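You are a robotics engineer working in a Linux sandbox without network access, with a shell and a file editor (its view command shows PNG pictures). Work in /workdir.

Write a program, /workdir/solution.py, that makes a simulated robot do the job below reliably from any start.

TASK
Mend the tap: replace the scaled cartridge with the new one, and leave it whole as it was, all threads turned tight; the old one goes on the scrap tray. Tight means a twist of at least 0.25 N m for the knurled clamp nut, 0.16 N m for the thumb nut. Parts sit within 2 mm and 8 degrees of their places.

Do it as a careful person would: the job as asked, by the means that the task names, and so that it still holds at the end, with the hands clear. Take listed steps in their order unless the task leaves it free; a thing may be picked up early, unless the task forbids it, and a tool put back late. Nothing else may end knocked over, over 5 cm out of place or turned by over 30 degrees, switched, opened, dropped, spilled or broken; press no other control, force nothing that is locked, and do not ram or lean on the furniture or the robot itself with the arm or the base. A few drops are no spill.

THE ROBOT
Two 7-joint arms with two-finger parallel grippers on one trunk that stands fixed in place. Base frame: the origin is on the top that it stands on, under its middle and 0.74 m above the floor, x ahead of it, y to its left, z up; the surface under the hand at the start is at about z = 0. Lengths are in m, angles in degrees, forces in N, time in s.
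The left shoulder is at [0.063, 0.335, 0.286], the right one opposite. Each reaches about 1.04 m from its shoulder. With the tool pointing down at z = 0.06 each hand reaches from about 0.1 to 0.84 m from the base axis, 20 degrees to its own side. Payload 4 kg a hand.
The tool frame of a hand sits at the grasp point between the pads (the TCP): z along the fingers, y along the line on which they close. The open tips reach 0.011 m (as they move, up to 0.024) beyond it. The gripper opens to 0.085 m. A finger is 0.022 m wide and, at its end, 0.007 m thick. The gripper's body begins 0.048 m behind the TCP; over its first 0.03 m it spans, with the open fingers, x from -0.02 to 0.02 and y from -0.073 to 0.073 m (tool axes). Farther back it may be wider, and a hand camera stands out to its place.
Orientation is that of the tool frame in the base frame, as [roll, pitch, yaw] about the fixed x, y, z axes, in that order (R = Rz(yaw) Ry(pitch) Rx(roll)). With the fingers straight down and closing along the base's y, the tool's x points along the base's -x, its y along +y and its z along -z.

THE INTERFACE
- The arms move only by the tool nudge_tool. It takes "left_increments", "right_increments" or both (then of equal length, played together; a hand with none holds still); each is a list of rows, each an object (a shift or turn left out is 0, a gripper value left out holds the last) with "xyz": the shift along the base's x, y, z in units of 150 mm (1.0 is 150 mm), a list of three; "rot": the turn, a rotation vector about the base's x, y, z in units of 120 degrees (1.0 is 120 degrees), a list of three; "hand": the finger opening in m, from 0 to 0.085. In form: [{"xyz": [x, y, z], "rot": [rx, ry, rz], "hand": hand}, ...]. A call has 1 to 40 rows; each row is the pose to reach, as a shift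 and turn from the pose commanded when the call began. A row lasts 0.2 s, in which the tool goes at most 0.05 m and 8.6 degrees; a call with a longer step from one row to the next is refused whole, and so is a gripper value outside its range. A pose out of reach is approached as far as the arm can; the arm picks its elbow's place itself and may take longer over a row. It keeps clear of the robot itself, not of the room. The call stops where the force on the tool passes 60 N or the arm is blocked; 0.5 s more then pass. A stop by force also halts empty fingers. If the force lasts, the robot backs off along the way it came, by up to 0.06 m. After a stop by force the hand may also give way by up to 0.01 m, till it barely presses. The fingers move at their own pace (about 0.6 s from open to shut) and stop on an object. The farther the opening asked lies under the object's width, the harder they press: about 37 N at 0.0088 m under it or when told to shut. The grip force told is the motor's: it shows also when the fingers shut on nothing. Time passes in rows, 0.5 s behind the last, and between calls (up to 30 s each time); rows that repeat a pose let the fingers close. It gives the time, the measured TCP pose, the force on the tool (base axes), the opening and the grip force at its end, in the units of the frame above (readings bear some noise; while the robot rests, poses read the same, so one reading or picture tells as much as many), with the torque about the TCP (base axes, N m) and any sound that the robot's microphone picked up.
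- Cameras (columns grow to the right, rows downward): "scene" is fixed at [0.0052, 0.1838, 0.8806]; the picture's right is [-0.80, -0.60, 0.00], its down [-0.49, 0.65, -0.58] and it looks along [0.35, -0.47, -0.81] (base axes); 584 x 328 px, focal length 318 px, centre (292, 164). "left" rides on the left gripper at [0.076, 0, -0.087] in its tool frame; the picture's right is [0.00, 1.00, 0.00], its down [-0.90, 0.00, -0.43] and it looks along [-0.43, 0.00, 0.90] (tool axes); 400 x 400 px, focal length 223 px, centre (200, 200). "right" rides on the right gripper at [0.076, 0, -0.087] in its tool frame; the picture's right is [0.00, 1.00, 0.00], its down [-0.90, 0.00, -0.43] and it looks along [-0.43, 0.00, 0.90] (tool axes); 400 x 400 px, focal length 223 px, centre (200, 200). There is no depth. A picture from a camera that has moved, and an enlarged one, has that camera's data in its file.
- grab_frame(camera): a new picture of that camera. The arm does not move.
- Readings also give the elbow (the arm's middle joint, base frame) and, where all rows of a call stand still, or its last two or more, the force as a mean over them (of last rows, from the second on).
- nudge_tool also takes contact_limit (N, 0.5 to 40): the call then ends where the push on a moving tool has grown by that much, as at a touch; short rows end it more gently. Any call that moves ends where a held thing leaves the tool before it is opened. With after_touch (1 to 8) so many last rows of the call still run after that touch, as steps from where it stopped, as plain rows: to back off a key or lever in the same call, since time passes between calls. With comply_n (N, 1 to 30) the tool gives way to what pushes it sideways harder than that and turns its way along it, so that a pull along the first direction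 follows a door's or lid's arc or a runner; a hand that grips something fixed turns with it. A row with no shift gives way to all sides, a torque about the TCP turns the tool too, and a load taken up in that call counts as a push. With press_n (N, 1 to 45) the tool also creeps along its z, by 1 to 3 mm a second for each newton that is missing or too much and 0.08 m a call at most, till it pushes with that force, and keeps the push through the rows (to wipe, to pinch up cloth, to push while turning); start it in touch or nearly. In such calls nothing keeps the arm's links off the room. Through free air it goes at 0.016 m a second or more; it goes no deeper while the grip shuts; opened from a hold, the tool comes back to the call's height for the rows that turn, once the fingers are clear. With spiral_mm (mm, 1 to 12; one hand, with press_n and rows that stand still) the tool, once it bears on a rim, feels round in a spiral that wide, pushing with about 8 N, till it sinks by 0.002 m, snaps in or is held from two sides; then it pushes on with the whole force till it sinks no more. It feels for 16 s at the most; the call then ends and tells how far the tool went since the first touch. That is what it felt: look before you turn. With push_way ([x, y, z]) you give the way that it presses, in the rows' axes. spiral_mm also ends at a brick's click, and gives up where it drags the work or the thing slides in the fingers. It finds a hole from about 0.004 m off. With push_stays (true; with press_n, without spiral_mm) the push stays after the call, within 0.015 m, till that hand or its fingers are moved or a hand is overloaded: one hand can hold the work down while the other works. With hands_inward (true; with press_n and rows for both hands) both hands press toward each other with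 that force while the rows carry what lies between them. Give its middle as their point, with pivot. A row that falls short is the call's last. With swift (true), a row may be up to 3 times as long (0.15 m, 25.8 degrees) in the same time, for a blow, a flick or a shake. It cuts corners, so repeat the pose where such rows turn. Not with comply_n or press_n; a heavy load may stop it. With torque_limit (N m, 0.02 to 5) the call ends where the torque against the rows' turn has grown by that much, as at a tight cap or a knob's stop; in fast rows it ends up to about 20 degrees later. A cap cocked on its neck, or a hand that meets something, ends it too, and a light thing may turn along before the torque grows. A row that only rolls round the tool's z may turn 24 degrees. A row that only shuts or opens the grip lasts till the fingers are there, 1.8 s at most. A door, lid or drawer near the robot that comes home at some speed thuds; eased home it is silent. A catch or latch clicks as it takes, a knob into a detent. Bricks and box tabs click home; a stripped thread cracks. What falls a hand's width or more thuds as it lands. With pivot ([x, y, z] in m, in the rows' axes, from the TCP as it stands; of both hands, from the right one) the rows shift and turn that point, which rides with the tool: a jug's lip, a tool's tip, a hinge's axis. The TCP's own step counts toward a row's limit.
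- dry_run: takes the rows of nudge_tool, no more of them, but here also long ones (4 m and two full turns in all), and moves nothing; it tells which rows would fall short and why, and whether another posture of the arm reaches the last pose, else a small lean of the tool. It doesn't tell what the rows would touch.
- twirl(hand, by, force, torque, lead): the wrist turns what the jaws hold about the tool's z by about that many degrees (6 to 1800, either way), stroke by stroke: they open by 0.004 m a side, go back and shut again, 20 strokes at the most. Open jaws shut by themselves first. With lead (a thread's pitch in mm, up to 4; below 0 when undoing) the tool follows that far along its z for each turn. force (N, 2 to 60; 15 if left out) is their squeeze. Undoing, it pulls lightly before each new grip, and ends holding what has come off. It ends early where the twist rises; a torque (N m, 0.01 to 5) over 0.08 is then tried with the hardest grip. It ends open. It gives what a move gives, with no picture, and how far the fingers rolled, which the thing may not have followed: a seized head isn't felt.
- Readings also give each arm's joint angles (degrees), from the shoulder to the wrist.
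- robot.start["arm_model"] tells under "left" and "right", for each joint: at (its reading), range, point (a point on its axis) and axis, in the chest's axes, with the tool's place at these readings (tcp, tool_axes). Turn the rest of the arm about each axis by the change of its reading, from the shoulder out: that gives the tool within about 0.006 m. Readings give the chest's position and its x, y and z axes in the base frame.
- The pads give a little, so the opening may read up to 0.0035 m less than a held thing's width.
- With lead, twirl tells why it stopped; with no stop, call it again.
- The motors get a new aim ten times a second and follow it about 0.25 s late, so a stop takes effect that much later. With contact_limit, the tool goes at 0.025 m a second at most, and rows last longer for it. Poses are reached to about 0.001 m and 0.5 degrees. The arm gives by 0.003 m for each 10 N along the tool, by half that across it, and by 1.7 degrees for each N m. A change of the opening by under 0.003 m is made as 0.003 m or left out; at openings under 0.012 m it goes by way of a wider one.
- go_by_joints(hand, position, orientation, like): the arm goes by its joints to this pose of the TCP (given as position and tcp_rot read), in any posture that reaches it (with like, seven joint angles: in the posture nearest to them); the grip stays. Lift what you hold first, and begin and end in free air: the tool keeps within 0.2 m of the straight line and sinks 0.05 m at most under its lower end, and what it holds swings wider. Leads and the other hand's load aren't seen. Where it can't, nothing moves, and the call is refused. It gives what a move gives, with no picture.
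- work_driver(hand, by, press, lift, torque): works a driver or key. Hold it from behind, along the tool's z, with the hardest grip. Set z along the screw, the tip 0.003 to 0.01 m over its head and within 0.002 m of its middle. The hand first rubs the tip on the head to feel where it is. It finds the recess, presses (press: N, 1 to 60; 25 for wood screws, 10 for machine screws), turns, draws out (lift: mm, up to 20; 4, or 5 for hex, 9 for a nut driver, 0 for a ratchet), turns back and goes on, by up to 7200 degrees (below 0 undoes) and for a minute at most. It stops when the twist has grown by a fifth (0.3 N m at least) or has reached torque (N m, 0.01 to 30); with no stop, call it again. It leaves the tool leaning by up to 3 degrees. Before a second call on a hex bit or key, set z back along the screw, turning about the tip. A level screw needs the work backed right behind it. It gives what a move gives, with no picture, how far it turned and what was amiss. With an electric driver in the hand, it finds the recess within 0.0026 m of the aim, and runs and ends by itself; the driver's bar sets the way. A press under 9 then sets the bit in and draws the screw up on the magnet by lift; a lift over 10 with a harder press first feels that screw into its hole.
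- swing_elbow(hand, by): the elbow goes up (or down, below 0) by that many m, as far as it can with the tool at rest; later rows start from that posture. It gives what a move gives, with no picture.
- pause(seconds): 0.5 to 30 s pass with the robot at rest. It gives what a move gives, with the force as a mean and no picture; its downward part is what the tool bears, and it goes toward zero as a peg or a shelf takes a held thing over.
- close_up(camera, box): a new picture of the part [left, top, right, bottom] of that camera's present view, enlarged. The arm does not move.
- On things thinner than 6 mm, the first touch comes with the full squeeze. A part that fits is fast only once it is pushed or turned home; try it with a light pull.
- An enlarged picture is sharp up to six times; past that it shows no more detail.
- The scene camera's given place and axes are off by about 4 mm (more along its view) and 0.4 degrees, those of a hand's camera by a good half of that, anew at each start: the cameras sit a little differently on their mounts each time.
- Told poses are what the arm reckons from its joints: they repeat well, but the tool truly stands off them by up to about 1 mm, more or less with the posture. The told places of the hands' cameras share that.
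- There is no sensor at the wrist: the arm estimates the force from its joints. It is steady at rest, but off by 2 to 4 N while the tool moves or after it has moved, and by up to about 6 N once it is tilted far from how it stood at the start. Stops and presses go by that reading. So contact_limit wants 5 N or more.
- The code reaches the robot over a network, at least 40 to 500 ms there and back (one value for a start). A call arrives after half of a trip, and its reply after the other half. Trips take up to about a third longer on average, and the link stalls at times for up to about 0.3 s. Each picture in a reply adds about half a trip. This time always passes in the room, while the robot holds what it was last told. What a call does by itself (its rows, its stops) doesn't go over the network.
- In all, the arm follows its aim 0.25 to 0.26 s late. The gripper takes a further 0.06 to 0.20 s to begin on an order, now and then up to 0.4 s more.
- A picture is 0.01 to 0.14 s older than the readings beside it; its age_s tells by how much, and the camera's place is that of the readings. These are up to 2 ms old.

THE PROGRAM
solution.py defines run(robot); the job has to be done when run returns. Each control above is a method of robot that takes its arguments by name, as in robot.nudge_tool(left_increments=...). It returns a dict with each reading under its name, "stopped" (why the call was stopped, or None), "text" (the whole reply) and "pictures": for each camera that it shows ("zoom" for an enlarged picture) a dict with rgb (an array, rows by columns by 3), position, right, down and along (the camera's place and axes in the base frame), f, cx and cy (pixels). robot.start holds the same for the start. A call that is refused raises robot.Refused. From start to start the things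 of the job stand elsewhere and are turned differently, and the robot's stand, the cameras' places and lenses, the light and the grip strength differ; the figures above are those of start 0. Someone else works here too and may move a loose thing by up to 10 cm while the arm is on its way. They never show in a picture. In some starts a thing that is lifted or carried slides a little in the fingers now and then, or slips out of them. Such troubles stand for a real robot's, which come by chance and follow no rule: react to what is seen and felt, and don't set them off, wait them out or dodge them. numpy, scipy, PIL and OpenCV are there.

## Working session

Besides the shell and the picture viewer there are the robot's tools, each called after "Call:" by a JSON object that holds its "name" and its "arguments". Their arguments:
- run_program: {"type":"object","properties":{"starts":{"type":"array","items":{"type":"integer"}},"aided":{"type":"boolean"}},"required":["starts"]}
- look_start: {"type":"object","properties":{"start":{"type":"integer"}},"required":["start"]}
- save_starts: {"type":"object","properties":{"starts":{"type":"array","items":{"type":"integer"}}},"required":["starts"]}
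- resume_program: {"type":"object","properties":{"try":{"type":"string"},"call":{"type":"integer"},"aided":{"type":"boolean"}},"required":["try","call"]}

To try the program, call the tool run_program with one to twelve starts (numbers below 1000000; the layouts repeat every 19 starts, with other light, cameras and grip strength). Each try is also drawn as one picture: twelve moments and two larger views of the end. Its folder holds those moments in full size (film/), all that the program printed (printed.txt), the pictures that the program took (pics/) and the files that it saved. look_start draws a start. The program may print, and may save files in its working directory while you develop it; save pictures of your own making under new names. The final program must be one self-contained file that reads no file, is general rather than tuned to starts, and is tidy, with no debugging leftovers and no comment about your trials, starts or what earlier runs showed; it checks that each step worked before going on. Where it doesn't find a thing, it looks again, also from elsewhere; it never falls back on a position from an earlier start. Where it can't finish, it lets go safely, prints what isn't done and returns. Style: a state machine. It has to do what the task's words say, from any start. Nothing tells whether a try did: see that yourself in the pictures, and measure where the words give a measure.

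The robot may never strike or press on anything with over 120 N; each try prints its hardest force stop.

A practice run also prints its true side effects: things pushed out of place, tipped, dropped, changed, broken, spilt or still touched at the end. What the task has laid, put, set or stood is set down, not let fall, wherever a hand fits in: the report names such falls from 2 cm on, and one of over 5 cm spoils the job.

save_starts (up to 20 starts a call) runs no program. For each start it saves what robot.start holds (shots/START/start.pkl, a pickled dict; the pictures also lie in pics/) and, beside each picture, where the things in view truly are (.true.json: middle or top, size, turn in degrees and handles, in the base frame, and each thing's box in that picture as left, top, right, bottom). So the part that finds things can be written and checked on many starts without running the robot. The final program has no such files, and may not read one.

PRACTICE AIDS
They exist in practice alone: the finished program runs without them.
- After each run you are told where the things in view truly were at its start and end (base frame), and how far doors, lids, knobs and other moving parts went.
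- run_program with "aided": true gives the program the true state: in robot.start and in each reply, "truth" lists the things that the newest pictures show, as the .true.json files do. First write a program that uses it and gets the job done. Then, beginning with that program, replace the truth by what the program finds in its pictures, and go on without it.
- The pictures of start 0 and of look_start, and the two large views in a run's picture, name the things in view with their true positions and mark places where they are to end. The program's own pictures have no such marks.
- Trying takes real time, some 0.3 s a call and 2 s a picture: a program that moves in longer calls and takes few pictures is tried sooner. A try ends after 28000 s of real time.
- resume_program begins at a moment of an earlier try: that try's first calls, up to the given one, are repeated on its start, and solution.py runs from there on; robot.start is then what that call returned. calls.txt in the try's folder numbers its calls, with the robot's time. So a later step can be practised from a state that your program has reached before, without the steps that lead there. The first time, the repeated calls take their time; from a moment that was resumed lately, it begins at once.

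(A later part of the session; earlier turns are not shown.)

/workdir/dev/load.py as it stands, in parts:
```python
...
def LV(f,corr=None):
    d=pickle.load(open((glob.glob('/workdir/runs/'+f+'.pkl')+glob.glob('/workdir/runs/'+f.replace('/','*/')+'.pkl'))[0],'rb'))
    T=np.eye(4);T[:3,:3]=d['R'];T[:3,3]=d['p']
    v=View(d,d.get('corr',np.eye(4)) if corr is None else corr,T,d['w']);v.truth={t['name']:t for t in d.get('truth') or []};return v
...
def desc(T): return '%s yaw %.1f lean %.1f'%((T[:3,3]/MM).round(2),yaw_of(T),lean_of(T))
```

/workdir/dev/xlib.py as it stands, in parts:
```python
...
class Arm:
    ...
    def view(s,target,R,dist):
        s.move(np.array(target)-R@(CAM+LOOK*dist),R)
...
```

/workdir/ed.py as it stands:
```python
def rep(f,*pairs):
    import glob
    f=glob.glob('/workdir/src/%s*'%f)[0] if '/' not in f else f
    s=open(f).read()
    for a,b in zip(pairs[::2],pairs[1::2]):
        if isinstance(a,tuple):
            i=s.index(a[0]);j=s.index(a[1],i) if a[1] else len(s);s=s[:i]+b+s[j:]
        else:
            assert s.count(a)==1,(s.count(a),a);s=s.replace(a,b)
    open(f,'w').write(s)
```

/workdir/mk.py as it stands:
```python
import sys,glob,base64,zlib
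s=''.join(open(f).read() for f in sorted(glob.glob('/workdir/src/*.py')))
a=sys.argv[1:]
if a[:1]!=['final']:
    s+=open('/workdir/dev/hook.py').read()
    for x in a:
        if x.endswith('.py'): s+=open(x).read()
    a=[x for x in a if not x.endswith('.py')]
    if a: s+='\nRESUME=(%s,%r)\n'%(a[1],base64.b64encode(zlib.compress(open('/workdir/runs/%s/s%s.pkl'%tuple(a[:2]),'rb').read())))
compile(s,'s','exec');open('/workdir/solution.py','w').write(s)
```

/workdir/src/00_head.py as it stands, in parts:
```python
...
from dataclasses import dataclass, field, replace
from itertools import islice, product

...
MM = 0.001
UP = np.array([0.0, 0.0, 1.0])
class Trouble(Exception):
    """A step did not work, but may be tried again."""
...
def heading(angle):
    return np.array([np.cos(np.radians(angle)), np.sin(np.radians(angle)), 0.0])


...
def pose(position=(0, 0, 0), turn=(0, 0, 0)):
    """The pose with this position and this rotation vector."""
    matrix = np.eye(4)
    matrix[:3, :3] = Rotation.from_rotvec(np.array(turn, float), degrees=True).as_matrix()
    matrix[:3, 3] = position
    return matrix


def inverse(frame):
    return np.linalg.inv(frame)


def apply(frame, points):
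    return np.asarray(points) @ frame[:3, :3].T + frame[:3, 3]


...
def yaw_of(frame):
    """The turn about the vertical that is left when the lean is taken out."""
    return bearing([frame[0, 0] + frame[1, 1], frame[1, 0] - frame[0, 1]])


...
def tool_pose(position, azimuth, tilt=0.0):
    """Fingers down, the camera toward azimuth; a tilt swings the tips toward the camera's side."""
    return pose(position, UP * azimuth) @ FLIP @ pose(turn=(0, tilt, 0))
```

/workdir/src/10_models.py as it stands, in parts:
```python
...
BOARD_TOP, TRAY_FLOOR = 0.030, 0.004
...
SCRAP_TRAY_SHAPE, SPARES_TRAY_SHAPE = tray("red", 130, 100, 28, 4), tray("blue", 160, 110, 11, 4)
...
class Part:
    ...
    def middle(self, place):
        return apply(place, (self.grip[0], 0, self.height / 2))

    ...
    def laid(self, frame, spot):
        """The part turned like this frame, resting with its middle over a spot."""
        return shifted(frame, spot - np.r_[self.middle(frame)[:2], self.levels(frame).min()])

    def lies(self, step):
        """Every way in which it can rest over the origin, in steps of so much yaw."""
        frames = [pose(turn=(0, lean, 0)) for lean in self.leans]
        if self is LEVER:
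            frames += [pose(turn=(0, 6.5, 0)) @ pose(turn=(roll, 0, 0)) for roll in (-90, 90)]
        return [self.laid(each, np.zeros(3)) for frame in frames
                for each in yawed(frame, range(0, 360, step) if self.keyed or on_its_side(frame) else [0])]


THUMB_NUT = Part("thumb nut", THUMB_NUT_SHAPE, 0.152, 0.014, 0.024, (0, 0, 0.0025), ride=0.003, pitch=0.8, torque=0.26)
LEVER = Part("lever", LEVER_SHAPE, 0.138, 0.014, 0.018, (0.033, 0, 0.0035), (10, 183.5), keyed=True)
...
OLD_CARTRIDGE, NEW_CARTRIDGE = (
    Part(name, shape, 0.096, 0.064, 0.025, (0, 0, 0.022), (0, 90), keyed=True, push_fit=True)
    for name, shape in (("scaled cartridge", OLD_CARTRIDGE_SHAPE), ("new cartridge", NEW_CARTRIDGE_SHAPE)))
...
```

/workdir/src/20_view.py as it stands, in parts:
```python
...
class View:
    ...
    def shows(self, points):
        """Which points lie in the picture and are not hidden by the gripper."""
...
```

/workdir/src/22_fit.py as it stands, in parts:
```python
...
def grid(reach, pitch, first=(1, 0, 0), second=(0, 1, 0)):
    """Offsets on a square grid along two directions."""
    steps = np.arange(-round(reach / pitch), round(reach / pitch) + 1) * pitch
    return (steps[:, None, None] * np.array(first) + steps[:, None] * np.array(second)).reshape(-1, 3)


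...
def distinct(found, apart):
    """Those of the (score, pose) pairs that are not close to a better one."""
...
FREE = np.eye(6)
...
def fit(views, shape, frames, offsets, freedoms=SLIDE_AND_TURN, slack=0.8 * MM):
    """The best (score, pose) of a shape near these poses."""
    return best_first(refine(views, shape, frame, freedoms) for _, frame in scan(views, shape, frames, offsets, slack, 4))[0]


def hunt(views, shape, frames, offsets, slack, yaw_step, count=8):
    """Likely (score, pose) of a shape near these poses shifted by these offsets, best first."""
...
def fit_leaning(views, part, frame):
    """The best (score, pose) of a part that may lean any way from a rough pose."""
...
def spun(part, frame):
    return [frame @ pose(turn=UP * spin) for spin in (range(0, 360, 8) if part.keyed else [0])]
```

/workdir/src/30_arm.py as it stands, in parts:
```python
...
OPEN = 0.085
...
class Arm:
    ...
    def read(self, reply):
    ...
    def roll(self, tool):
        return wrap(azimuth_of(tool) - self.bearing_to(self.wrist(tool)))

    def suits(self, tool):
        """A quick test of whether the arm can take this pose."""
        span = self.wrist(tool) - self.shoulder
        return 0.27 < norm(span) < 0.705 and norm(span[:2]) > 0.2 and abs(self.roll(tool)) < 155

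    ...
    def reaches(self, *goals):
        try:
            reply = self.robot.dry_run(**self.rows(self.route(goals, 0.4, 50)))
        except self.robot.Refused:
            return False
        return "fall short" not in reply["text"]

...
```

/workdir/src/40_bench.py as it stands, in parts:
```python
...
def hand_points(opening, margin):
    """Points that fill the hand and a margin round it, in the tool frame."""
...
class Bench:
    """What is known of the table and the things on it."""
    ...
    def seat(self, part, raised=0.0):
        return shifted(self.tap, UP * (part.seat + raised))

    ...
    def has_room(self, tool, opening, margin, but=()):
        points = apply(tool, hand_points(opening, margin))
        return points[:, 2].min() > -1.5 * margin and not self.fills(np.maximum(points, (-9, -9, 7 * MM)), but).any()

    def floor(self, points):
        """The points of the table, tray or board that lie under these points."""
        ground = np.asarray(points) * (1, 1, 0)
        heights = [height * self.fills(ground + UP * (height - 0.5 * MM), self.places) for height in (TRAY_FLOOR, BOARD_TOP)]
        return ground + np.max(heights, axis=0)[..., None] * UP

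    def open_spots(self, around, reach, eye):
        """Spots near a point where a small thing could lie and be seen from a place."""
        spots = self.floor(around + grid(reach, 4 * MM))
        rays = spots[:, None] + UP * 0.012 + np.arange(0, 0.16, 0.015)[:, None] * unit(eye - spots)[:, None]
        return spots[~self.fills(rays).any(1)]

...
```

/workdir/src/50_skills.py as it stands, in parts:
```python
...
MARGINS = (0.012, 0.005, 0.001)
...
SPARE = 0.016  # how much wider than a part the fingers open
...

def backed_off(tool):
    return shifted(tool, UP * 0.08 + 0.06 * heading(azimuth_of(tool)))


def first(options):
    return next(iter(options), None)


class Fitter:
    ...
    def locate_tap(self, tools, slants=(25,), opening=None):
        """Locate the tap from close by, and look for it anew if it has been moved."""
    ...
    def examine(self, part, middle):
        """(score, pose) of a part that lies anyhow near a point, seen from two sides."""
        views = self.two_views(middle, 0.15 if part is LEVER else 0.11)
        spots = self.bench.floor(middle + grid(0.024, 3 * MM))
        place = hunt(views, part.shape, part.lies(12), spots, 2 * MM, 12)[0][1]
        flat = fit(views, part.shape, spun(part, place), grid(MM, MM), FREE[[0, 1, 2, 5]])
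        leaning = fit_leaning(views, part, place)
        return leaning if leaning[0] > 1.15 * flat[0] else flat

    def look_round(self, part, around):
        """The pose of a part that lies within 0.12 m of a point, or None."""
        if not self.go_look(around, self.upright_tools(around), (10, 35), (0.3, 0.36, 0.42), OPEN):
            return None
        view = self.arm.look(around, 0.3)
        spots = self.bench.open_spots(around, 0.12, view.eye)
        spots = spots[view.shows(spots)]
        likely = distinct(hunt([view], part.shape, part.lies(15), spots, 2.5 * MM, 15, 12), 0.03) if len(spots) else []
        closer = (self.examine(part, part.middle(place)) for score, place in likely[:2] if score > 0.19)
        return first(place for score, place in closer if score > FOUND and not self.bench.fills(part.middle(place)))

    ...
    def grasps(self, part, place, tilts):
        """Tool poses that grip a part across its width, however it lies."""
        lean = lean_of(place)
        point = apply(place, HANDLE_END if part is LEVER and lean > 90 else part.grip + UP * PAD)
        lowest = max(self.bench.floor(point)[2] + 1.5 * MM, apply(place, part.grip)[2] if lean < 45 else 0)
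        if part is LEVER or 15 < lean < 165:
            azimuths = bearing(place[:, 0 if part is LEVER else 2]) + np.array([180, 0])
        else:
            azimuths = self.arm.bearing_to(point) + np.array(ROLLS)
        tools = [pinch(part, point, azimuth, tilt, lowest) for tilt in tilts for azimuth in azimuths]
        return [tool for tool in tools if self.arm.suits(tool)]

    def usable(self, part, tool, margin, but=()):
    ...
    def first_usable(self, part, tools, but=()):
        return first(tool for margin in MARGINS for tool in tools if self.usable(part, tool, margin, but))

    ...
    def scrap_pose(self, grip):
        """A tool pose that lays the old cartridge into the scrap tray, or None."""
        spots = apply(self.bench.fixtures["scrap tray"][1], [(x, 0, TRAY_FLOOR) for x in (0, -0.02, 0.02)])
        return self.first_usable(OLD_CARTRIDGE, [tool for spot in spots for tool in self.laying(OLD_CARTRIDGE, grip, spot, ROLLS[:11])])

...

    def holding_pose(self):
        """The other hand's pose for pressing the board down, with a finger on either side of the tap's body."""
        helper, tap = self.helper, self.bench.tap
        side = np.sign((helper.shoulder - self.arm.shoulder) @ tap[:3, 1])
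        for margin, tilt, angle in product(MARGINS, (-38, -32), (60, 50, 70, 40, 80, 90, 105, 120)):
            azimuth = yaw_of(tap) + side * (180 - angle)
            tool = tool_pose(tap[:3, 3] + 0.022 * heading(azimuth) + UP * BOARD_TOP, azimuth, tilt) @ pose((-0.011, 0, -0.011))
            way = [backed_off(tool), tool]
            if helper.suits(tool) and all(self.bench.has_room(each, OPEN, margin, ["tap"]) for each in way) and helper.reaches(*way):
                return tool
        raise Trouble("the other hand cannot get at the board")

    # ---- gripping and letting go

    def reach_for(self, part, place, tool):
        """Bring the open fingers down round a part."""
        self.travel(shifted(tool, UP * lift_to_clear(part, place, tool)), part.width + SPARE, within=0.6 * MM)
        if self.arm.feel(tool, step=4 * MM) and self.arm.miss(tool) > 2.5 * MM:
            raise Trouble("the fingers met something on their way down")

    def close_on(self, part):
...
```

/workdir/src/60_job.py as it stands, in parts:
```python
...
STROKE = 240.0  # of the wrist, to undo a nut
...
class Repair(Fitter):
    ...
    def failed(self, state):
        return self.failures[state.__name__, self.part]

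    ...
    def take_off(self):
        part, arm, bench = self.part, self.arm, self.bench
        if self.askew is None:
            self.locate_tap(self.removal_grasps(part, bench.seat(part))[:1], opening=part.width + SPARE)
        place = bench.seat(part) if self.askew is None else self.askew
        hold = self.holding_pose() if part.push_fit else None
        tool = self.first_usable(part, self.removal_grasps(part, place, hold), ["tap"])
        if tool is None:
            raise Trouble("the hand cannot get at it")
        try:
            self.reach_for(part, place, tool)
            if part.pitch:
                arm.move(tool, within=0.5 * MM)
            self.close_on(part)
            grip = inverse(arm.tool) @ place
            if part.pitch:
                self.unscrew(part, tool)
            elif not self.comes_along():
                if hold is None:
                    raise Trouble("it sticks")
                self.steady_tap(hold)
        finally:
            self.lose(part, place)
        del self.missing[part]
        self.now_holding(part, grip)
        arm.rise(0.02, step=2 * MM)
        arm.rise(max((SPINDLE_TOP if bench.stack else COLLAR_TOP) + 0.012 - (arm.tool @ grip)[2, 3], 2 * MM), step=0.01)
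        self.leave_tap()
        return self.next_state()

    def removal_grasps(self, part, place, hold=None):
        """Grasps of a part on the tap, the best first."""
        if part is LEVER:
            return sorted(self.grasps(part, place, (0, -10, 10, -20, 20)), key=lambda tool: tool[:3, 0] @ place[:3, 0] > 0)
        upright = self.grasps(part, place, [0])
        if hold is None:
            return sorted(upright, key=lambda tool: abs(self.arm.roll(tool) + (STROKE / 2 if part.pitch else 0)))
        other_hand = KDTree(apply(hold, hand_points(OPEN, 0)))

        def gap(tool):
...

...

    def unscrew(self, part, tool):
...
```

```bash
            return other_hand.query(apply(tool, hand_points(part.width + SPARE, 0)))[0].min()

        tools = sorted(upright, key=gap, reverse=True)
        if part is OLD_CARTRIDGE and not self.failed(self.take_off):
            for tilt in (0, 10, 20):
                tool = max(self.grasps(part, place, [tilt]), key=gap, default=None)
                if tool is not None and gap(tool) > 0.012 and self.scrap_pose(inverse(tool) @ place) is not None:
                    return [tool] + tools
        return tools

    def unscrew(self, part, tool):
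        """Turn the gripped nut back stroke by stroke, until a light pull takes it along."""
        arm = self.arm
        if self.askew is not None and self.comes_along():
            return
        for stroke in range(1, 14):
            if arm.twist(STROKE, 8, 0.7, part.pitch):
                raise Trouble("it turns too hard")
            if self.comes_along():
                return
            arm.set_fingers(part.width + SPARE)
            arm.move(shifted(tool, UP * min(stroke * STROKE / 360 * part.pitch * MM, part.ride)), within=0.5 * MM)
            self.close_on(part)
        raise Trouble("it does not come off its thread")

    def put_down(self):
        """The old cartridge goes into the scrap tray, any other part onto bare table."""
        part, tool = self.part, None
        self.check_grip()
        lying = resting_tilt(part, self.grip)[0] > 0
        if part is LEVER and lying and not self.failed(self.turn_lever_over) % 2:
            if apply(inverse(self.grip), -UP)[0] > 0.5:
                return self.turn_lever_over
        if part is OLD_CARTRIDGE and (tool := self.scrap_pose(self.grip)) is not None:
            self.check_scrap_tray([tool])
            self.check_grip()
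            tool = self.scrap_pose(self.grip)
        if tool is None and lying:
            tool = first(tool for tool in islice(self.parking_poses(part, self.grip), 30)
                         if self.first_usable(part, self.righting_grasps(part, tool @ self.grip)) is not None)
        if tool is None:
            tool = first(self.parking_poses(part, self.grip))
        if tool is None or self.failed(self.put_down) % 2:
            self.bench.charted = False
        if tool is None:
            raise Trouble("there is no room to put it down")
        self.touch_down(tool)
        self.regrip = False
        self.leave_lying()
        if not self.check_place(part, [self.arm.tool]):
            self.lose(part, self.bench.places[part])
        return self.next_state()

    # ---- putting together

    def fetch(self):
        part, bench = self.part, self.bench
        if part is LEVER and on_its_side(bench.places[part]):
            return self.tip_lever_over
        try:
            if not self.check_place(part, [self.fetching_grasp(part)], (5, 25)):
                raise Trouble("it is not where it was")
            self.reach_for(part, bench.places[part], self.fetching_grasp(part))
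            self.close_on(part)
        except self.troubles:
            self.lose(part, bench.places[part])
            raise
        self.now_holding(part, inverse(self.arm.tool) @ bench.places[part])
        self.arm.rise(0.04, step=0.015)
        return self.next_state()

    def fetching_grasp(self, part):
        """A grasp with which a part can be brought to its goal, or stood up, or else at least be moved."""
        place = self.bench.places[part]
        tools = self.grasps(part, place, (0, 10, 20, -10, -20, 26, 35, -30, 45, 55, 63))
        if part is LEVER:
            tools.sort(key=lambda tool: tool[:3, 0] @ place[:3, 0] > 0)

        def serves(tool):
            grip = inverse(tool) @ place
            return (self.scrap_pose(grip) if part is OLD_CARTRIDGE else self.mounting_pose(part, grip)) is not None

        if lean_of(place) < 45:
            best = first(tool for margin in MARGINS for tool in tools if serves(tool) and self.usable(part, tool, margin))
        else:
            best = self.first_usable(part, self.righting_grasps(part, place))
        if best is None or self.failed(self.fetch) > 1:
            best = self.first_usable(part, tools[self.failed(self.fetch):] + tools)
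        if best is None:
            raise Trouble("the hand cannot get at it")
        return best

    def tip_lever_over(self):
        """Push a lever that stands on its edge over onto its underside."""
        place = self.bench.places[LEVER]
        way = -heading(bearing(place[:, 2]))
        point = place[:3, 3] - 0.035 * way + UP * (0.011 + PAD)
        tool = self.first_usable(LEVER, [pinch(LEVER, point, bearing(way) + side, tilt) for tilt in (0, 25, -25) for side in (90, -90)])
        if tool is None:
            raise Trouble("the hand cannot get at it")
        self.travel(shifted(tool, UP * 0.03), 0.0)
        self.lose(LEVER, place)
        if not self.arm.feel(tool, step=4 * MM):
            self.arm.feel(shifted(tool, 0.04 * way), step=3 * MM)
        self.arm.rise(0.05)
        return self.next_state()

    def turn_lever_over(self):
        """Swing a lever that is held upside down past the vertical, rest its hub on the table and lay it down."""
        facing = np.sign(self.grip[1, 1])
        point = apply(inverse(self.grip), UP * (tip_reach(LEVER.width) - PAD))
        flat = pose(turn=(0, LEVER.leans[0], 0))
        last_grip = inverse(pinch(LEVER, apply(flat, point), 90 + 90 * facing, 0, -1)) @ flat
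        first_tilt = 78 if facing > 0 else -58
        raised = abs(wrap(upright_tilt(self.grip) - first_tilt)) + LEVER.leans[0]
        hinge = pose((-0.0194, 0, 0))
        for last in islice(self.parking_poses(LEVER, last_grip), 60):
            place = at_height(last @ last_grip @ hinge, 0)
            arc = [pinch(LEVER, apply(place @ pose(turn=(0, -raised * share, 0)) @ inverse(hinge), point),
                         azimuth_of(last), first_tilt * share, 2 * MM) for share in np.linspace(1, 0, 25)]
            if all(self.usable(LEVER, tool, MARGINS[1]) for tool in arc[::8]):
                break
        else:
            raise Trouble("there is no room to turn it over")
        self.touch_down(arc[0])
        self.arm.follow(arc[1:], contact_limit=30)
        self.grip, self.regrip = last_grip, False
        self.lose(LEVER, self.arm.tool @ last_grip)
        self.let_go()
        return self.next_state()

    def set_on(self):
        part, arm, bench = self.part, self.arm, self.bench
        tool = self.mounting_pose(part, self.grip)
        if tool is not None:
            self.locate_tap([tool], (2,))
            self.check_grip()
            tool = self.mounting_pose(part, self.grip)
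        self.regrip = tool is None or self.failed(self.set_on) % 2 == 1
        if tool is None:
            return self.next_state()
        above = shifted(tool, UP * ((SPINDLE_TOP if bench.stack else COLLAR_TOP) + 7 * MM - part.seat - part.ride))
        self.travel(shifted(above, UP * 0.012))
        arm.move(above, within=0.25 * MM)
        arm.feel(shifted(tool, -UP * (part.ride + 3 * MM)))
        if arm.tool[2, 3] - tool[2, 3] > 2.5 * MM:
            arm.press(12, spiral_mm=3)
        if arm.tool[2, 3] - tool[2, 3] > 2.5 * MM:
            raise Trouble("it does not go on")
        if part.push_fit:
            arm.press(15)
        bench.stack.append(part)
        self.loose, self.regrip = True, False
        self.let_go()
        return self.next_state()

    def fasten(self):
        """Screw or press the topmost part home, and see that it is there."""
        part, seat = self.part, self.bench.seat(self.part)
        if self.failed(self.fasten):
            self.locate_tap([], opening=OPEN)
            seat = self.bench.seat(part)
        try:
            if part.pitch:
                self.screw_down(part, seat)
            elif part is DOME:
                self.press_home(seat)
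            score, place = self.measure(part)
            off = inverse(seat) @ place
            if score < SEEN or off[2, 3] > 1.5 * MM or lean_of(off) > 6 or (part.keyed and abs(yaw_of(off)) > 6):
                raise Trouble("it is not home")
        except self.troubles:
            self.lose(part, seat)
            raise
        self.loose = False
        return self.next_state()

    def screw_down(self, part, seat):
        arm = self.arm
        tool = pinch(part, apply(seat, part.grip + UP * PAD), arm.bearing_to(seat[:3, 3]) + 80, 0)
        self.reach_for(part, shifted(seat, UP * part.ride), shifted(tool, UP * part.ride))
        for _ in range(7):
            stopped = arm.call("twirl", hand=arm.name, by=540, lead=part.pitch, force=30, torque=part.torque)
            arm.move(shifted(tool, UP * np.clip(arm.tool[2, 3] - tool[2, 3], 0, part.ride)), within=0.5 * MM)
            if stopped:
                self.close_on(part)
                tight = arm.twist(-10, 0.35, part.torque)
                arm.set_fingers(part.width + SPARE)
                if tight:
                    return arm.rise(0.05, step=0.015)
        raise Trouble("it does not get tight")

    def press_home(self, seat):
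        """Press the dome down with a finger tip on either side of the spindle."""
        arm, opening = self.arm, 0.0215
        tool = tool_pose(apply(seat, UP * (DOME.height + tip_reach(opening))), azimuth_of(arm.tool))
        self.travel(shifted(tool, UP * 0.04), opening, within=0.4 * MM)
        arm.feel(shifted(tool, -UP * 3 * MM), step=3 * MM)
        if arm.miss(tool) < 6 * MM:
            arm.press(45)
        arm.set_fingers(0.04)
        arm.rise(0.045, step=0.015)

    # ---- the end, and trouble

    def inspect(self):
        """See that the old cartridge is still in the scrap tray, and clear the hands."""
        self.check_scrap_tray([])
        if not self.check_place(OLD_CARTRIDGE, []):
            self.lose(OLD_CARTRIDGE, self.bench.places[OLD_CARTRIDGE])
        if not self.bench.in_scrap_tray(OLD_CARTRIDGE):
            return self.next_state()
        self.rest(self.arm)
        print("The tap is mended.")
        return None

    def recover(self):
        """Get the hands clear after a step has failed."""
        arm = self.arm
        if self.held and not arm.least_opening:
            self.lose(self.held, arm.tool @ self.grip)
            self.held, self.regrip = None, False
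        if not self.held:
            arm.set_fingers(max(arm.opening, self.part.width + SPARE) if self.part else OPEN)
        over_tap = self.bench.tap is not None and norm((arm.tool[:3, 3] - self.bench.top())[:2]) < 0.06
        lift = (0.225 if over_tap else 0.1) - arm.tool[2, 3]
        if lift > 0:
            arm.rise(lift, step=6 * MM)
        self.leave_tap()
        return self.next_state()

    def give_up(self):
        """Put down what is held, clear the hands and tell what is left to do."""
        def lower_and_let_go():
            if self.held:
                self.arm.feel(at_height(self.arm.tool, 0), step=4 * MM)
                self.let_go()

        def park():
            if self.held and (tool := first(self.parking_poses(self.held, self.grip))) is not None:
                self.touch_down(tool)
                self.leave_lying()

        for step in (self.leave_tap, park, lower_and_let_go, lambda: self.rest(self.arm)):
            with suppress(*self.troubles):
                step()
        stack = [] if OLD_CARTRIDGE in self.bench.stack else self.bench.stack
        fitted = len(stack) - (self.loose or self.askew is not None) if stack else 0
        undone = [f"fit the {part.name}" for part in MENDED[fitted:]]
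        if not self.bench.in_scrap_tray(OLD_CARTRIDGE):
            undone.insert(0, "bring the scaled cartridge to the scrap tray")
        print("Not done:", "; ".join(undone) or "the last check")


def run(robot):
    Repair(robot).run()
E
python - <<'E'
from ed import rep
rep('00','import dataclass, field','import dataclass, field, replace','import product','import islice, product','from dataclasses','from contextlib import suppress\nfrom dataclasses')
rep('30','float(opening)','float(min(opening, OPEN))')
rep('dev/hook.py','stand_up turn_over recover give_up review','tip_lever_over turn_lever_over recover give_up',"k != 'failures'","k != 'troubles'",
"; print('!!', _N[0], _J[1:], j.part and j.part.name, a[0][:70])","; print('#%d' % _N[0], end=' ')","Exception.__init__(s, *a)","Exception.__init__(s, a[0][:90])",
"if name in ('fit', 'hunt') and r:\n            s, T = r if name == 'fit' else r[0]\n            for v in a[0]: np.save('o%d.npy' % v.n, np.r_[[[s, s]], v.project(seen_outline(v, a[1], T)[0])])",
"if name in ('fit', 'hunt') and r:\n            s, T = r if name == 'fit' else r[0]\n            for v in a[0]:\n                if s > getattr(v, 'best', -1): v.best = s; np.save('o%d.npy' % v.n, np.r_[[[s, s]], v.project(seen_outline(v, a[1], T)[0])])")
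E
cat > dev/gap.py <<'E'
exec(open('/workdir/dev/load.py').read())
hold=tool_pose(0.022*heading(0)+UP*BOARD_TOP,0,-38)@pose((-0.011,0,-0.011));K=KDTree(apply(hold,hand_points(OPEN,0)))
for part,tilt in ((DOME,0),(OLD_CARTRIDGE,0),(OLD_CARTRIDGE,10),(OLD_CARTRIDGE,20)):
    print(part.name,tilt,[int(1000*K.query(apply(pinch(part,UP*(part.seat+part.grip[2]+PAD),a,tilt),hand_points(part.width+SPARE,0)))[0].min()) for a in range(0,181,15)])
for p in (LEVER,THUMB_NUT): print([desc(x) for x in p.lies(360)])
E
python dev/gap.py; python mk.py; python -m pyflakes solution.py 2>&1 | head
```

```text
dome cover 0 [6, 9, 5, 3, 2, 1, 2, 1, 2, 3, 6, 15, 25]
scaled cartridge 0 [4, 8, 4, 4, 1, 2, 2, 2, 1, 4, 9, 18, 26]
scaled cartridge 10 [23, 20, 11, 7, 3, 3, 1, 2, 1, 5, 6, 12, 21]
scaled cartridge 20 [27, 20, 13, 8, 5, 1, 2, 2, 2, 0, 4, 8, 14]
['[-33.71   0.     3.37] yaw 0.0 lean 10.0', '[33.37  0.   15.07] yaw 0.0 lean 176.5', '[-32.79  -7.    19.4 ] yaw 6.5 lean 90.0', '[-32.79   7.    19.4 ] yaw -6.5 lean 90.0']
['[0. 0. 0.] yaw 0.0 lean 0.0', '[-7.   0.  12.2] yaw 0.0 lean 90.0', '[-0.   0.  14.2] yaw 0.0 lean 180.0']
python3.13: No module named pyflakes
```

```bash
cd /workdir && python - <<'E'
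from ed import rep
rep('50','def backed_off(','''def gap_between(hold, tool):
    """How close the working hand comes to the helping one."""
    return KDTree(apply(hold, hand_points(OPEN, 0))).query(apply(tool, hand_points(0.06, 0)))[0].min()


def backed_off(''',
('    def holding_pose(','    # ---- gripping'),'''    def holding_pose(self, grasps):
        """The other hand's pose for pressing the board down, with a finger on either side of the tap's body."""
        helper, tap = self.helper, self.bench.tap
        side = np.sign((helper.shoulder - self.arm.shoulder) @ tap[:3, 1])
        for margin, tilt, angle in product(MARGINS, (-38, -32), (60, 50, 70, 40, 80, 30, 90, 105, 120)):
            azimuth = yaw_of(tap) + side * (180 - angle)
            hold = tool_pose(tap[:3, 3] + 0.022 * heading(azimuth) + UP * BOARD_TOP, azimuth, tilt) @ pose((-0.011, 0, -0.011))
            way = [backed_off(hold), hold]
            if (helper.suits(hold) and all(self.bench.has_room(each, OPEN, margin, ["tap"]) for each in way)
                    and any(gap_between(hold, tool) > margin for tool in grasps) and helper.reaches(*way)):
                return hold
        raise Trouble("the other hand cannot get at the board")

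''')
rep('60',('        if self.askew is None:\n            self.locate_tap','        if tool is None:\n            raise Trouble("the hand cannot'),'''        if self.askew is None:
            self.locate_tap(self.removal_plan(part, bench.seat(part))[1][:1], opening=part.width + SPARE)
        place = bench.seat(part) if self.askew is None else self.askew
        hold, tools = self.removal_plan(part, place)
        tool = self.first_usable(part, tools, ["tap"])
''',
('    def removal_grasps(','    def unscrew('),'''    def removal_plan(self, part, place):
        """The other hand's pose, should it be needed, and the grasps of a part on the tap, the best first."""
        if part is LEVER:
            return None, self.grasps(part, place, (-10, 0, 10, -20, 20))
        tools = self.grasps(part, place, [0])
        if part.pitch:
            return None, sorted(tools, key=lambda tool: abs(self.arm.roll(tool) + STROKE / 2))
        hold = self.holding_pose(tools)
        gap = partial(gap_between, hold)
        tools.sort(key=gap, reverse=True)
        if part is OLD_CARTRIDGE and not self.failed(self.take_off):
            for tilt in (0, 10, 20):
                tool = max(self.grasps(part, place, [tilt]), key=gap, default=None)
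                if tool is not None and gap(tool) > MARGINS[0] and self.scrap_pose(inverse(tool) @ place) is not None:
                    return hold, [tool] + tools
        return hold, tools

''','''        if part is LEVER:
            tools.sort(key=lambda tool: tool[:3, 0] @ place[:3, 0] > 0)
''','')
rep('50','''        return [tool for tool in tools if self.arm.suits(tool)]
''','''        if part is LEVER:
            tools = tools[::2] + tools[1::2]  # first those whose camera looks at the hub
        return [tool for tool in tools if self.arm.suits(tool)]
''')
rep('00','from itertools','from functools import partial\nfrom itertools')
E
cat > dev/t1.py <<'E'
exec(open('/workdir/dev/load.py').read());import time
b=Bench();b.tap=pose((.258,.21,0),UP*180);b.stack=b.stack[:-1];b.fixtures['scrap tray']=SCRAP_TRAY_SHAPE,pose((.164,-.004,0),UP*171)
part=THUMB_NUT;t=time.time()
v=LV('025_start3/p21');sp=b.open_spots(np.array([.3165,.05,0]),.12,v.eye);sp=sp[v.shows(sp)]
L=distinct(hunt([v],part.shape,part.lies(15),sp,2.5*MM,15,12),.03);print(len(sp),time.time()-t);[print(round(s,2),desc(T)) for s,T in L]
V=[LV('025_start3/p22'),LV('025_start3/p23')];m=part.middle(L[0][1])
place=hunt(V,part.shape,part.lies(12),b.floor(m+grid(.024,3*MM)),2*MM,12)[0][1]
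for s,T in (fit(V,part.shape,spun(part,place),grid(MM,MM),FREE[[0,1,2,5]]),fit_leaning(V,part,place)): print(round(s,2),desc(T),time.time()-t)
E
python dev/t1.py; python mk.py
```

```text
3105 0.49869227409362793
0.07 [198.62 -37.71  16.2 ] yaw 20.9 lean 90.0
0.0 [174.16 -66.21   0.  ] yaw -6.3 lean 0.0 0.7377891540527344
0.0 [156.37 -93.11 -17.48] yaw -6.3 lean 67.9 0.7380046844482422
```

```bash
cd /workdir && python - <<'E'
from ed import rep
rep('10','def lies(self, step):','def lies(self, spot, step):','rest over the origin, in','rest over a spot, in','self.laid(each, np.zeros(3))','self.laid(each, spot)')
rep('50','''        spots = self.bench.floor(middle + grid(0.024, 3 * MM))
        place = hunt(views, part.shape, part.lies(12), spots, 2 * MM, 12)[0][1]''','''        spot = self.bench.floor(middle)
        offsets = self.bench.floor(spot + grid(0.024, 3 * MM)) - spot
        place = hunt(views, part.shape, part.lies(spot, 12), offsets, 2 * MM, 12)[0][1]''',
'''        spots = spots[view.shows(spots)]
        likely = distinct(hunt([view], part.shape, part.lies(15), spots, 2.5 * MM, 15, 12), 0.03) if len(spots) else []
''','''        offsets = np.vstack([around, spots[view.shows(spots)]]) - around
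        likely = distinct(hunt([view], part.shape, part.lies(around, 15), offsets, 2.5 * MM, 15, 12), 0.03)
''')
E
sed -i 's/part.lies(15),sp/part.lies(np.array([.3165,.05,0]),15),sp-[.3165,.05,0]/; s/part.lies(12),b.floor(m+grid(.024,3\*MM))/part.lies(b.floor(m),12),b.floor(m+grid(.024,3*MM))-b.floor(m)/' dev/t1.py; python dev/t1.py; python mk.py
```

```text
3105 0.9504961967468262
0.46 [256.55  36.39  14.2 ] yaw 176.4 lean 180.0
0.15 [220.66 -42.59  12.2 ] yaw -3.3 lean 90.0
0.09 [227.29   8.92  12.2 ] yaw -19.2 lean 90.0
0.38 [256.02  36.3   13.43] yaw 172.9 lean 180.0 2.3885576725006104
0.42 [256.29  36.34  13.45] yaw 52.9 lean 175.3 2.388732433319092
```

Call:
{"name": "run_program", "arguments": {"starts": [1,2,3,4,5,7,8,9,10,11,12,13], "aided": true}}

```text
start 1: the program ran to its end; ended at 493 s after 297 calls; force stops 0; side effects: none; picture: runs/026_start1/film.png
truly, at the start (base frame, m): new cartridge middle [0.171, 0.06, 0.036], turned -93.0 degrees; tap lever middle [0.171, -0.09, 0.149], turned -90.0 degrees; dome cover middle [0.208, -0.09, 0.12], turned -90.0 degrees; thumb nut middle [0.208, -0.09, 0.159], turned -90.0 degrees; scrap tray middle [0.185, -0.251, 0.014], turned 84.0 degrees; mixer tap leaflet middle [0.475, -0.115, 0.133], turned -103.0 degrees; yellow whale t-shirt middle [0.504, -0.497, 0.033], its own corners (two of the hem, then the upper outer ends) [[0.593, -0.462, 0.013], [0.51, -0.457, 0.002], [0.427, -0.429, 0.004], [0.54, -0.589, 0.001]], the middle of its top edge [0.423, -0.535, 0.006], 21% lying open; spare mixer tap middle [0.191, -0.09, 0.058], turned -90.0 degrees
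truly, at the end (base frame, m): new cartridge middle [0.171, 0.06, 0.036], turned -93.0 degrees; tap lever middle [0.342, 0.0, 0.007], turned 159.0 degrees; knurled clamp nut middle [0.326, -0.165, 0.013], turned 158.0 degrees; dome cover middle [0.36, 0.13, 0.018], turned 87.0 degrees; thumb nut middle [0.327, 0.058, 0.007], turned 55.0 degrees; scaled cartridge middle [0.206, -0.09, 0.128], turned -90.0 degrees; scrap tray middle [0.185, -0.251, 0.014], turned 84.0 degrees
#228 take_off (scaled cartridge): the other hand cannot get at the board
#245 take_off (scaled cartridge): the other hand cannot get at the board
#262 take_off (scaled cartridge): the other hand cannot get at the board
#278 take_off (scaled cartridge): the other hand cannot get at the board
#294 take_off (scaled cartridge): the other hand cannot get at the board
Not done: bring the scaled cartridge to the scrap tray; fit the new cartridge; fit the clamp nut; fit the dome cover; fit the lever; fit the thumb nut

start 2: the program ran to its end; ended at 1051 s after 491 calls; force stops 0; side effects: none; picture: runs/026_start2/film.png
truly, at the start (base frame, m): new cartridge middle [0.419, 0.3, 0.036], turned -136.0 degrees; tap lever middle [0.304, 0.205, 0.149], turned -135.0 degrees; dome cover middle [0.331, 0.178, 0.12], turned -135.0 degrees; thumb nut middle [0.331, 0.178, 0.159], turned -135.0 degrees; scrap tray middle [0.161, 0.115, 0.014], turned -86.0 degrees; mixer tap leaflet middle [0.499, -0.013, 0.133], turned -136.0 degrees; spare mixer tap middle [0.319, 0.191, 0.058], turned -135.0 degrees; blue spares tray middle [0.434, 0.313, 0.006], turned -136.0 degrees; yellow whale t-shirt middle [0.252, -0.319, 0.033], its own corners (two of the hem, then the upper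 outer ends) [[0.34, -0.357, 0.013], [0.284, -0.295, 0.002], [0.246, -0.216, 0.004], [0.213, -0.409, 0.001]], the middle of its top edge [0.168, -0.288, 0.006], 21% lying open
truly, at the end (base frame, m): new cartridge middle [0.329, 0.178, 0.128], turned -134.0 degrees; tap lever middle [0.304, 0.203, 0.149], turned -134.0 degrees; dome cover middle [0.331, 0.177, 0.12], turned 123.0 degrees; thumb nut middle [0.331, 0.177, 0.159], turned 8.0 degrees; scaled cartridge middle [0.162, 0.114, 0.036], turned 60.0 degrees; scrap tray middle [0.161, 0.115, 0.014], turned -86.0 degrees
The tap is mended.

start 3: the program ran to its end; ended at 1375 s after 574 calls; force stops 0; side effects: none; picture: runs/026_start3/film.png
truly, at the start (base frame, m): new cartridge middle [0.241, 0.363, 0.036], turned -87.0 degrees; tap lever middle [0.22, 0.21, 0.149], turned -90.0 degrees; dome cover middle [0.258, 0.21, 0.12], turned -90.0 degrees; thumb nut middle [0.258, 0.21, 0.159], turned -90.0 degrees; scrap tray middle [0.164, -0.004, 0.014], turned 171.0 degrees; mixer tap leaflet middle [0.512, 0.212, 0.133], turned -85.0 degrees; spare mixer tap middle [0.24, 0.21, 0.058], turned -90.0 degrees; yellow whale t-shirt middle [0.554, -0.197, 0.033], its own corners (two of the hem, then the upper outer ends) [[0.642, -0.162, 0.013], [0.56, -0.157, 0.002], [0.477, -0.129, 0.004], [0.589, -0.289, 0.001]], the middle of its top edge [0.473, -0.235, 0.006], 21% lying open; folded blue t-shirt middle [0.544, 0.594, 0.03], turned 91.0 degrees; blue spares tray middle [0.242, 0.383, 0.006], turned -87.0 degrees; folded grey t-shirt middle [0.548, 0.601, 0.01], turned 89.0 degrees
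truly, at the end (base frame, m): new cartridge middle [0.257, 0.209, 0.128], turned -89.0 degrees; tap lever middle [0.222, 0.209, 0.149], turned -89.0 degrees; dome cover middle [0.259, 0.209, 0.12], turned 161.0 degrees; thumb nut middle [0.259, 0.209, 0.159], turned 52.0 degrees; scaled cartridge middle [0.164, -0.005, 0.036], turned 132.0 degrees; scrap tray middle [0.164, -0.004, 0.014], turned 171.0 degrees
#128 put_down (lever): it slipped out of the fingers
#367 fasten (clamp nut): it does not get tight
The tap is mended.

start 4: the program ran to its end; ended at 1070 s after 483 calls; force stops 0; side effects: none; picture: runs/026_start4/film.png
truly, at the start (base frame, m): new cartridge middle [0.237, 0.369, 0.036], turned -90.0 degrees; tap lever middle [0.22, 0.21, 0.149], turned -90.0 degrees; dome cover middle [0.258, 0.21, 0.12], turned -90.0 degrees; thumb nut middle [0.258, 0.21, 0.159], turned -90.0 degrees; scrap tray middle [0.182, 0.01, 0.014], turned -161.0 degrees; mixer tap leaflet middle [0.563, 0.219, 0.133], turned -84.0 degrees; spare mixer tap middle [0.24, 0.21, 0.058], turned -90.0 degrees; yellow whale t-shirt middle [0.554, -0.197, 0.033], its own corners (two of the hem, then the upper outer ends) [[0.642, -0.162, 0.013], [0.56, -0.157, 0.002], [0.477, -0.129, 0.004], [0.589, -0.289, 0.001]], the middle of its top edge [0.473, -0.235, 0.006], 21% lying open; folded blue t-shirt middle [0.544, 0.594, 0.03], turned 91.0 degrees; folded grey t-shirt middle [0.548, 0.601, 0.01], turned 89.0 degrees
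truly, at the end (base frame, m): new cartridge middle [0.257, 0.21, 0.128], turned -90.0 degrees; tap lever middle [0.221, 0.209, 0.149], turned -90.0 degrees; dome cover middle [0.258, 0.21, 0.12], turned 173.0 degrees; thumb nut middle [0.258, 0.21, 0.159], turned -178.0 degrees; scaled cartridge middle [0.168, 0.022, 0.036], turned 94.0 degrees; scrap tray middle [0.182, 0.01, 0.014], turned -161.0 degrees
The tap is mended.

start 5: the program ran to its end; ended at 1006 s after 478 calls; force stops 0; side effects: none; picture: runs/026_start5/film.png
truly, at the start (base frame, m): new cartridge middle [0.218, 0.07, 0.036], turned -90.0 degrees; tap lever middle [0.221, -0.09, 0.149], turned -90.0 degrees; dome cover middle [0.258, -0.09, 0.12], turned -90.0 degrees; thumb nut middle [0.258, -0.09, 0.159], turned -90.0 degrees; scrap tray middle [0.257, -0.253, 0.014], turned -152.0 degrees; mixer tap leaflet middle [0.505, -0.158, 0.133], turned -91.0 degrees; yellow whale t-shirt middle [0.554, -0.497, 0.033], its own corners (two of the hem, then the upper outer ends) [[0.643, -0.462, 0.013], [0.56, -0.457, 0.002], [0.477, -0.429, 0.004], [0.59, -0.589, 0.001]], the middle of its top edge [0.473, -0.535, 0.006], 21% lying open; spare mixer tap middle [0.241, -0.09, 0.058], turned -90.0 degrees
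truly, at the end (base frame, m): tap lever middle [0.222, -0.088, 0.149], turned -90.0 degrees; dome cover middle [0.259, -0.089, 0.12], turned 92.0 degrees; thumb nut middle [0.259, -0.089, 0.159], turned 59.0 degrees; scaled cartridge middle [0.258, -0.257, 0.036], turned 43.0 degrees; scrap tray middle [0.257, -0.253, 0.014], turned -152.0 degrees
The tap is mended.

start 7: the program ran to its end; ended at 1062 s after 588 calls; force stops 0; side effects: none; picture: runs/026_start7/film.png
truly, at the start (base frame, m): new cartridge middle [0.232, 0.368, 0.036], turned -98.0 degrees; tap lever middle [0.22, 0.21, 0.149], turned -90.0 degrees; dome cover middle [0.258, 0.21, 0.12], turned -90.0 degrees; thumb nut middle [0.258, 0.21, 0.159], turned -90.0 degrees; scrap tray middle [0.187, -0.004, 0.014], turned 171.0 degrees; mixer tap leaflet middle [0.565, 0.18, 0.133], turned -87.0 degrees; folded blue t-shirt middle [0.543, 0.594, 0.03], turned 91.0 degrees; folded grey t-shirt middle [0.548, 0.602, 0.01], turned 89.0 degrees; spare mixer tap middle [0.24, 0.21, 0.058], turned -90.0 degrees; yellow whale t-shirt middle [0.554, -0.197, 0.033], its own corners (two of the hem, then the upper outer ends) [[0.643, -0.162, 0.013], [0.56, -0.157, 0.002], [0.477, -0.129, 0.004], [0.59, -0.289, 0.001]], the middle of its top edge [0.473, -0.235, 0.006], 21% lying open; blue spares tray middle [0.236, 0.388, 0.006], turned -98.0 degrees
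truly, at the end (base frame, m): tap lever middle [0.221, 0.208, 0.149], turned -88.0 degrees; dome cover middle [0.258, 0.209, 0.12], turned 166.0 degrees; thumb nut middle [0.258, 0.209, 0.159], turned 52.0 degrees; scaled cartridge middle [0.19, 0.014, 0.036], turned 68.0 degrees; scrap tray middle [0.187, -0.004, 0.014], turned 171.0 degrees
The tap is mended.

start 8: the program ran to its end; ended at 931 s after 504 calls; force stops 0; side effects: none; picture: runs/026_start8/film.png
truly, at the start (base frame, m): new cartridge middle [0.183, 0.017, 0.036], turned -92.0 degrees; tap lever middle [0.17, -0.14, 0.149], turned -90.0 degrees; dome cover middle [0.208, -0.14, 0.12], turned -90.0 degrees; thumb nut middle [0.208, -0.14, 0.159], turned -90.0 degrees; scrap tray middle [0.193, -0.36, 0.014], turned 72.0 degrees; mixer tap leaflet middle [0.491, -0.192, 0.133], turned -96.0 degrees; yellow whale t-shirt middle [0.504, -0.547, 0.033], its own corners (two of the hem, then the upper outer ends) [[0.592, -0.512, 0.013], [0.51, -0.507, 0.002], [0.427, -0.479, 0.004], [0.539, -0.639, 0.001]], the middle of its top edge [0.423, -0.585, 0.006], 21% lying open; folded blue t-shirt middle [0.494, 0.244, 0.03], turned 91.0 degrees; folded grey t-shirt middle [0.498, 0.251, 0.01], turned 89.0 degrees
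truly, at the end (base frame, m): tap lever middle [0.171, -0.139, 0.149], turned -92.0 degrees; dome cover middle [0.208, -0.14, 0.12], turned 83.0 degrees; thumb nut middle [0.208, -0.14, 0.159], turned -180.0 degrees; scaled cartridge middle [0.199, -0.345, 0.036], turned 44.0 degrees; scrap tray middle [0.193, -0.36, 0.014], turned 72.0 degrees
The tap is mended.

start 9: the program ran to its end; ended at 1382 s after 570 calls; force stops 0; side effects: none; picture: runs/026_start9/film.png
truly, at the start (base frame, m): new cartridge middle [0.247, 0.058, 0.036], turned -87.0 degrees; tap lever middle [0.221, -0.09, 0.149], turned -90.0 degrees; dome cover middle [0.258, -0.09, 0.12], turned -90.0 degrees; thumb nut middle [0.258, -0.09, 0.159], turned -90.0 degrees; scrap tray middle [0.199, -0.277, 0.014], turned 126.0 degrees; mixer tap leaflet middle [0.565, -0.096, 0.133], turned -91.0 degrees; yellow whale t-shirt middle [0.554, -0.497, 0.033], its own corners (two of the hem, then the upper outer ends) [[0.643, -0.462, 0.013], [0.56, -0.457, 0.002], [0.477, -0.429, 0.004], [0.59, -0.589, 0.001]], the middle of its top edge [0.473, -0.535, 0.006], 21% lying open; folded blue t-shirt middle [0.544, 0.294, 0.03], turned 91.0 degrees; folded grey t-shirt middle [0.548, 0.302, 0.01], turned 89.0 degrees; spare mixer tap middle [0.241, -0.09, 0.058], turned -90.0 degrees
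truly, at the end (base frame, m): tap lever middle [0.222, -0.09, 0.149], turned -90.0 degrees; dome cover middle [0.259, -0.089, 0.12], turned 85.0 degrees; thumb nut middle [0.259, -0.089, 0.159], turned 61.0 degrees; scaled cartridge middle [0.199, -0.281, 0.036], turned 1.0 degrees; scrap tray middle [0.199, -0.277, 0.014], turned 126.0 degrees
#367 fasten (clamp nut): it does not get tight
The tap is mended.

start 10: the program ran to its end; ended at 450 s after 334 calls; force stops 0; side effects: none; picture: runs/026_start10/film.png
truly, at the start (base frame, m): new cartridge middle [0.221, 0.058, 0.036], turned -89.0 degrees; tap lever middle [0.22, -0.09, 0.149], turned -90.0 degrees; dome cover middle [0.258, -0.09, 0.12], turned -90.0 degrees; thumb nut middle [0.258, -0.09, 0.159], turned -90.0 degrees; scrap tray middle [0.261, -0.284, 0.014], turned -87.0 degrees; mixer tap leaflet middle [0.511, -0.103, 0.133], turned -81.0 degrees; yellow whale t-shirt middle [0.554, -0.497, 0.033], its own corners (two of the hem, then the upper outer ends) [[0.642, -0.462, 0.013], [0.56, -0.457, 0.002], [0.477, -0.429, 0.004], [0.589, -0.589, 0.001]], the middle of its top edge [0.473, -0.535, 0.006], 21% lying open; spare mixer tap middle [0.24, -0.09, 0.058], turned -90.0 degrees; blue spares tray middle [0.222, 0.078, 0.006], turned -89.0 degrees
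truly, at the end (base frame, m): new cartridge middle [0.221, 0.058, 0.036], turned -89.0 degrees; tap lever middle [0.123, -0.222, 0.007], turned -154.0 degrees; knurled clamp nut middle [0.38, -0.146, 0.013], turned 173.0 degrees; dome cover middle [0.336, 0.034, 0.018], turned -32.0 degrees; thumb nut middle [0.376, 0.179, 0.007], turned -150.0 degrees; scaled cartridge middle [0.256, -0.089, 0.128], turned -89.0 degrees; scrap tray middle [0.261, -0.284, 0.014], turned -87.0 degrees
#233 take_off (scaled cartridge): the other hand cannot get at the board
#258 take_off (scaled cartridge): the other hand cannot get at the board
#283 take_off (scaled cartridge): the other hand cannot get at the board
#307 take_off (scaled cartridge): the other hand cannot get at the board
#331 take_off (scaled cartridge): the other hand cannot get at the board
Not done: bring the scaled cartridge to the scrap tray; fit the new cartridge; fit the clamp nut; fit the dome cover; fit the lever; fit the thumb nut

start 11: the program ran to its end; ended at 1035 s after 1091 calls; force stops 0; side effects: none; picture: runs/026_start11/film.png
truly, at the start (base frame, m): new cartridge middle [0.218, -0.03, 0.036], turned -90.0 degrees; tap lever middle [0.221, -0.19, 0.149], turned -90.0 degrees; dome cover middle [0.258, -0.19, 0.12], turned -90.0 degrees; thumb nut middle [0.258, -0.19, 0.159], turned -90.0 degrees; scrap tray middle [0.201, -0.442, 0.014], turned -39.0 degrees; mixer tap leaflet middle [0.521, -0.176, 0.133], turned -106.0 degrees; folded blue t-shirt middle [0.544, 0.194, 0.03], turned 91.0 degrees; yellow whale t-shirt middle [0.554, -0.597, 0.033], its own corners (two of the hem, then the upper outer ends) [[0.643, -0.562, 0.013], [0.56, -0.557, 0.002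], [0.477, -0.529, 0.004], [0.59, -0.689, 0.001]], the middle of its top edge [0.473, -0.635, 0.006], 21% lying open
truly, at the end (base frame, m): new cartridge middle [0.218, -0.03, 0.036], turned -90.0 degrees; tap lever middle [0.361, 0.063, 0.007], turned -132.0 degrees; knurled clamp nut middle [0.375, 0.154, 0.013], turned -51.0 degrees; dome cover middle [0.386, -0.121, 0.018], turned -55.0 degrees; thumb nut middle [0.364, -0.035, 0.007], turned 47.0 degrees; scaled cartridge middle [0.323, -0.071, 0.032], turned -71.0 degrees; scrap tray middle [0.201, -0.442, 0.014], turned -39.0 degrees
Not done: bring the scaled cartridge to the scrap tray; fit the new cartridge; fit the clamp nut; fit the dome cover; fit the lever; fit the thumb nut

start 12: the program ran to its end; ended at 481 s after 285 calls; force stops 0; side effects: none; picture: runs/026_start12/film.png
truly, at the start (base frame, m): new cartridge middle [0.188, 0.022, 0.036], turned -83.0 degrees; tap lever middle [0.17, -0.14, 0.149], turned -90.0 degrees; dome cover middle [0.208, -0.14, 0.12], turned -90.0 degrees; thumb nut middle [0.208, -0.14, 0.159], turned -90.0 degrees; scrap tray middle [0.208, -0.353, 0.014], turned 126.0 degrees; mixer tap leaflet middle [0.51, -0.129, 0.133], turned -95.0 degrees; yellow whale t-shirt middle [0.504, -0.547, 0.033], its own corners (two of the hem, then the upper outer ends) [[0.592, -0.512, 0.013], [0.51, -0.507, 0.002], [0.427, -0.479, 0.004], [0.539, -0.639, 0.001]], the middle of its top edge [0.423, -0.585, 0.006], 21% lying open; folded blue t-shirt middle [0.494, 0.244, 0.03], turned 91.0 degrees; folded grey t-shirt middle [0.498, 0.251, 0.01], turned 89.0 degrees; spare mixer tap middle [0.19, -0.14, 0.058], turned -90.0 degrees
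truly, at the end (base frame, m): new cartridge middle [0.188, 0.022, 0.036], turned -83.0 degrees; tap lever middle [0.332, 0.093, 0.007], turned -132.0 degrees; knurled clamp nut middle [0.35, -0.157, 0.013], turned -116.0 degrees; dome cover middle [0.355, -0.08, 0.018], turned 70.0 degrees; thumb nut middle [0.341, -0.005, 0.007], turned 174.0 degrees; scaled cartridge middle [0.207, -0.139, 0.128], turned -90.0 degrees; scrap tray middle [0.208, -0.353, 0.014], turned 126.0 degrees
#221 take_off (scaled cartridge): the other hand cannot get at the board
#237 take_off (scaled cartridge): the other hand cannot get at the board
#252 take_off (scaled cartridge): the other hand cannot get at the board
#267 take_off (scaled cartridge): the other hand cannot get at the board
#282 take_off (scaled cartridge): the other hand cannot get at the board
Not done: bring the scaled cartridge to the scrap tray; fit the new cartridge; fit the clamp nut; fit the dome cover; fit the lever; fit the thumb nut

start 13: the program ran to its end; ended at 1134 s after 523 calls; force stops 0; side effects: none; picture: runs/026_start13/film.png
truly, at the start (base frame, m): new cartridge middle [0.224, 0.074, 0.036], turned -85.0 degrees; tap lever middle [0.221, -0.09, 0.149], turned -90.0 degrees; dome cover middle [0.258, -0.09, 0.12], turned -90.0 degrees; thumb nut middle [0.258, -0.09, 0.159], turned -90.0 degrees; scrap tray middle [0.266, -0.301, 0.014], turned 65.0 degrees; mixer tap leaflet middle [0.514, -0.173, 0.133], turned -82.0 degrees; spare mixer tap middle [0.241, -0.09, 0.058], turned -90.0 degrees; yellow whale t-shirt middle [0.554, -0.497, 0.033], its own corners (two of the hem, then the upper outer ends) [[0.643, -0.462, 0.013], [0.56, -0.457, 0.002],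 [0.477, -0.429, 0.004], [0.59, -0.589, 0.001]], the middle of its top edge [0.473, -0.535, 0.006], 21% lying open
truly, at the end (base frame, m): tap lever middle [0.223, -0.088, 0.149], turned -89.0 degrees; dome cover middle [0.26, -0.087, 0.12], turned 98.0 degrees; thumb nut middle [0.26, -0.087, 0.159], turned 72.0 degrees; scaled cartridge middle [0.269, -0.304, 0.036], turned 64.0 degrees; scrap tray middle [0.266, -0.301, 0.014], turned 65.0 degrees
The tap is mended.
```

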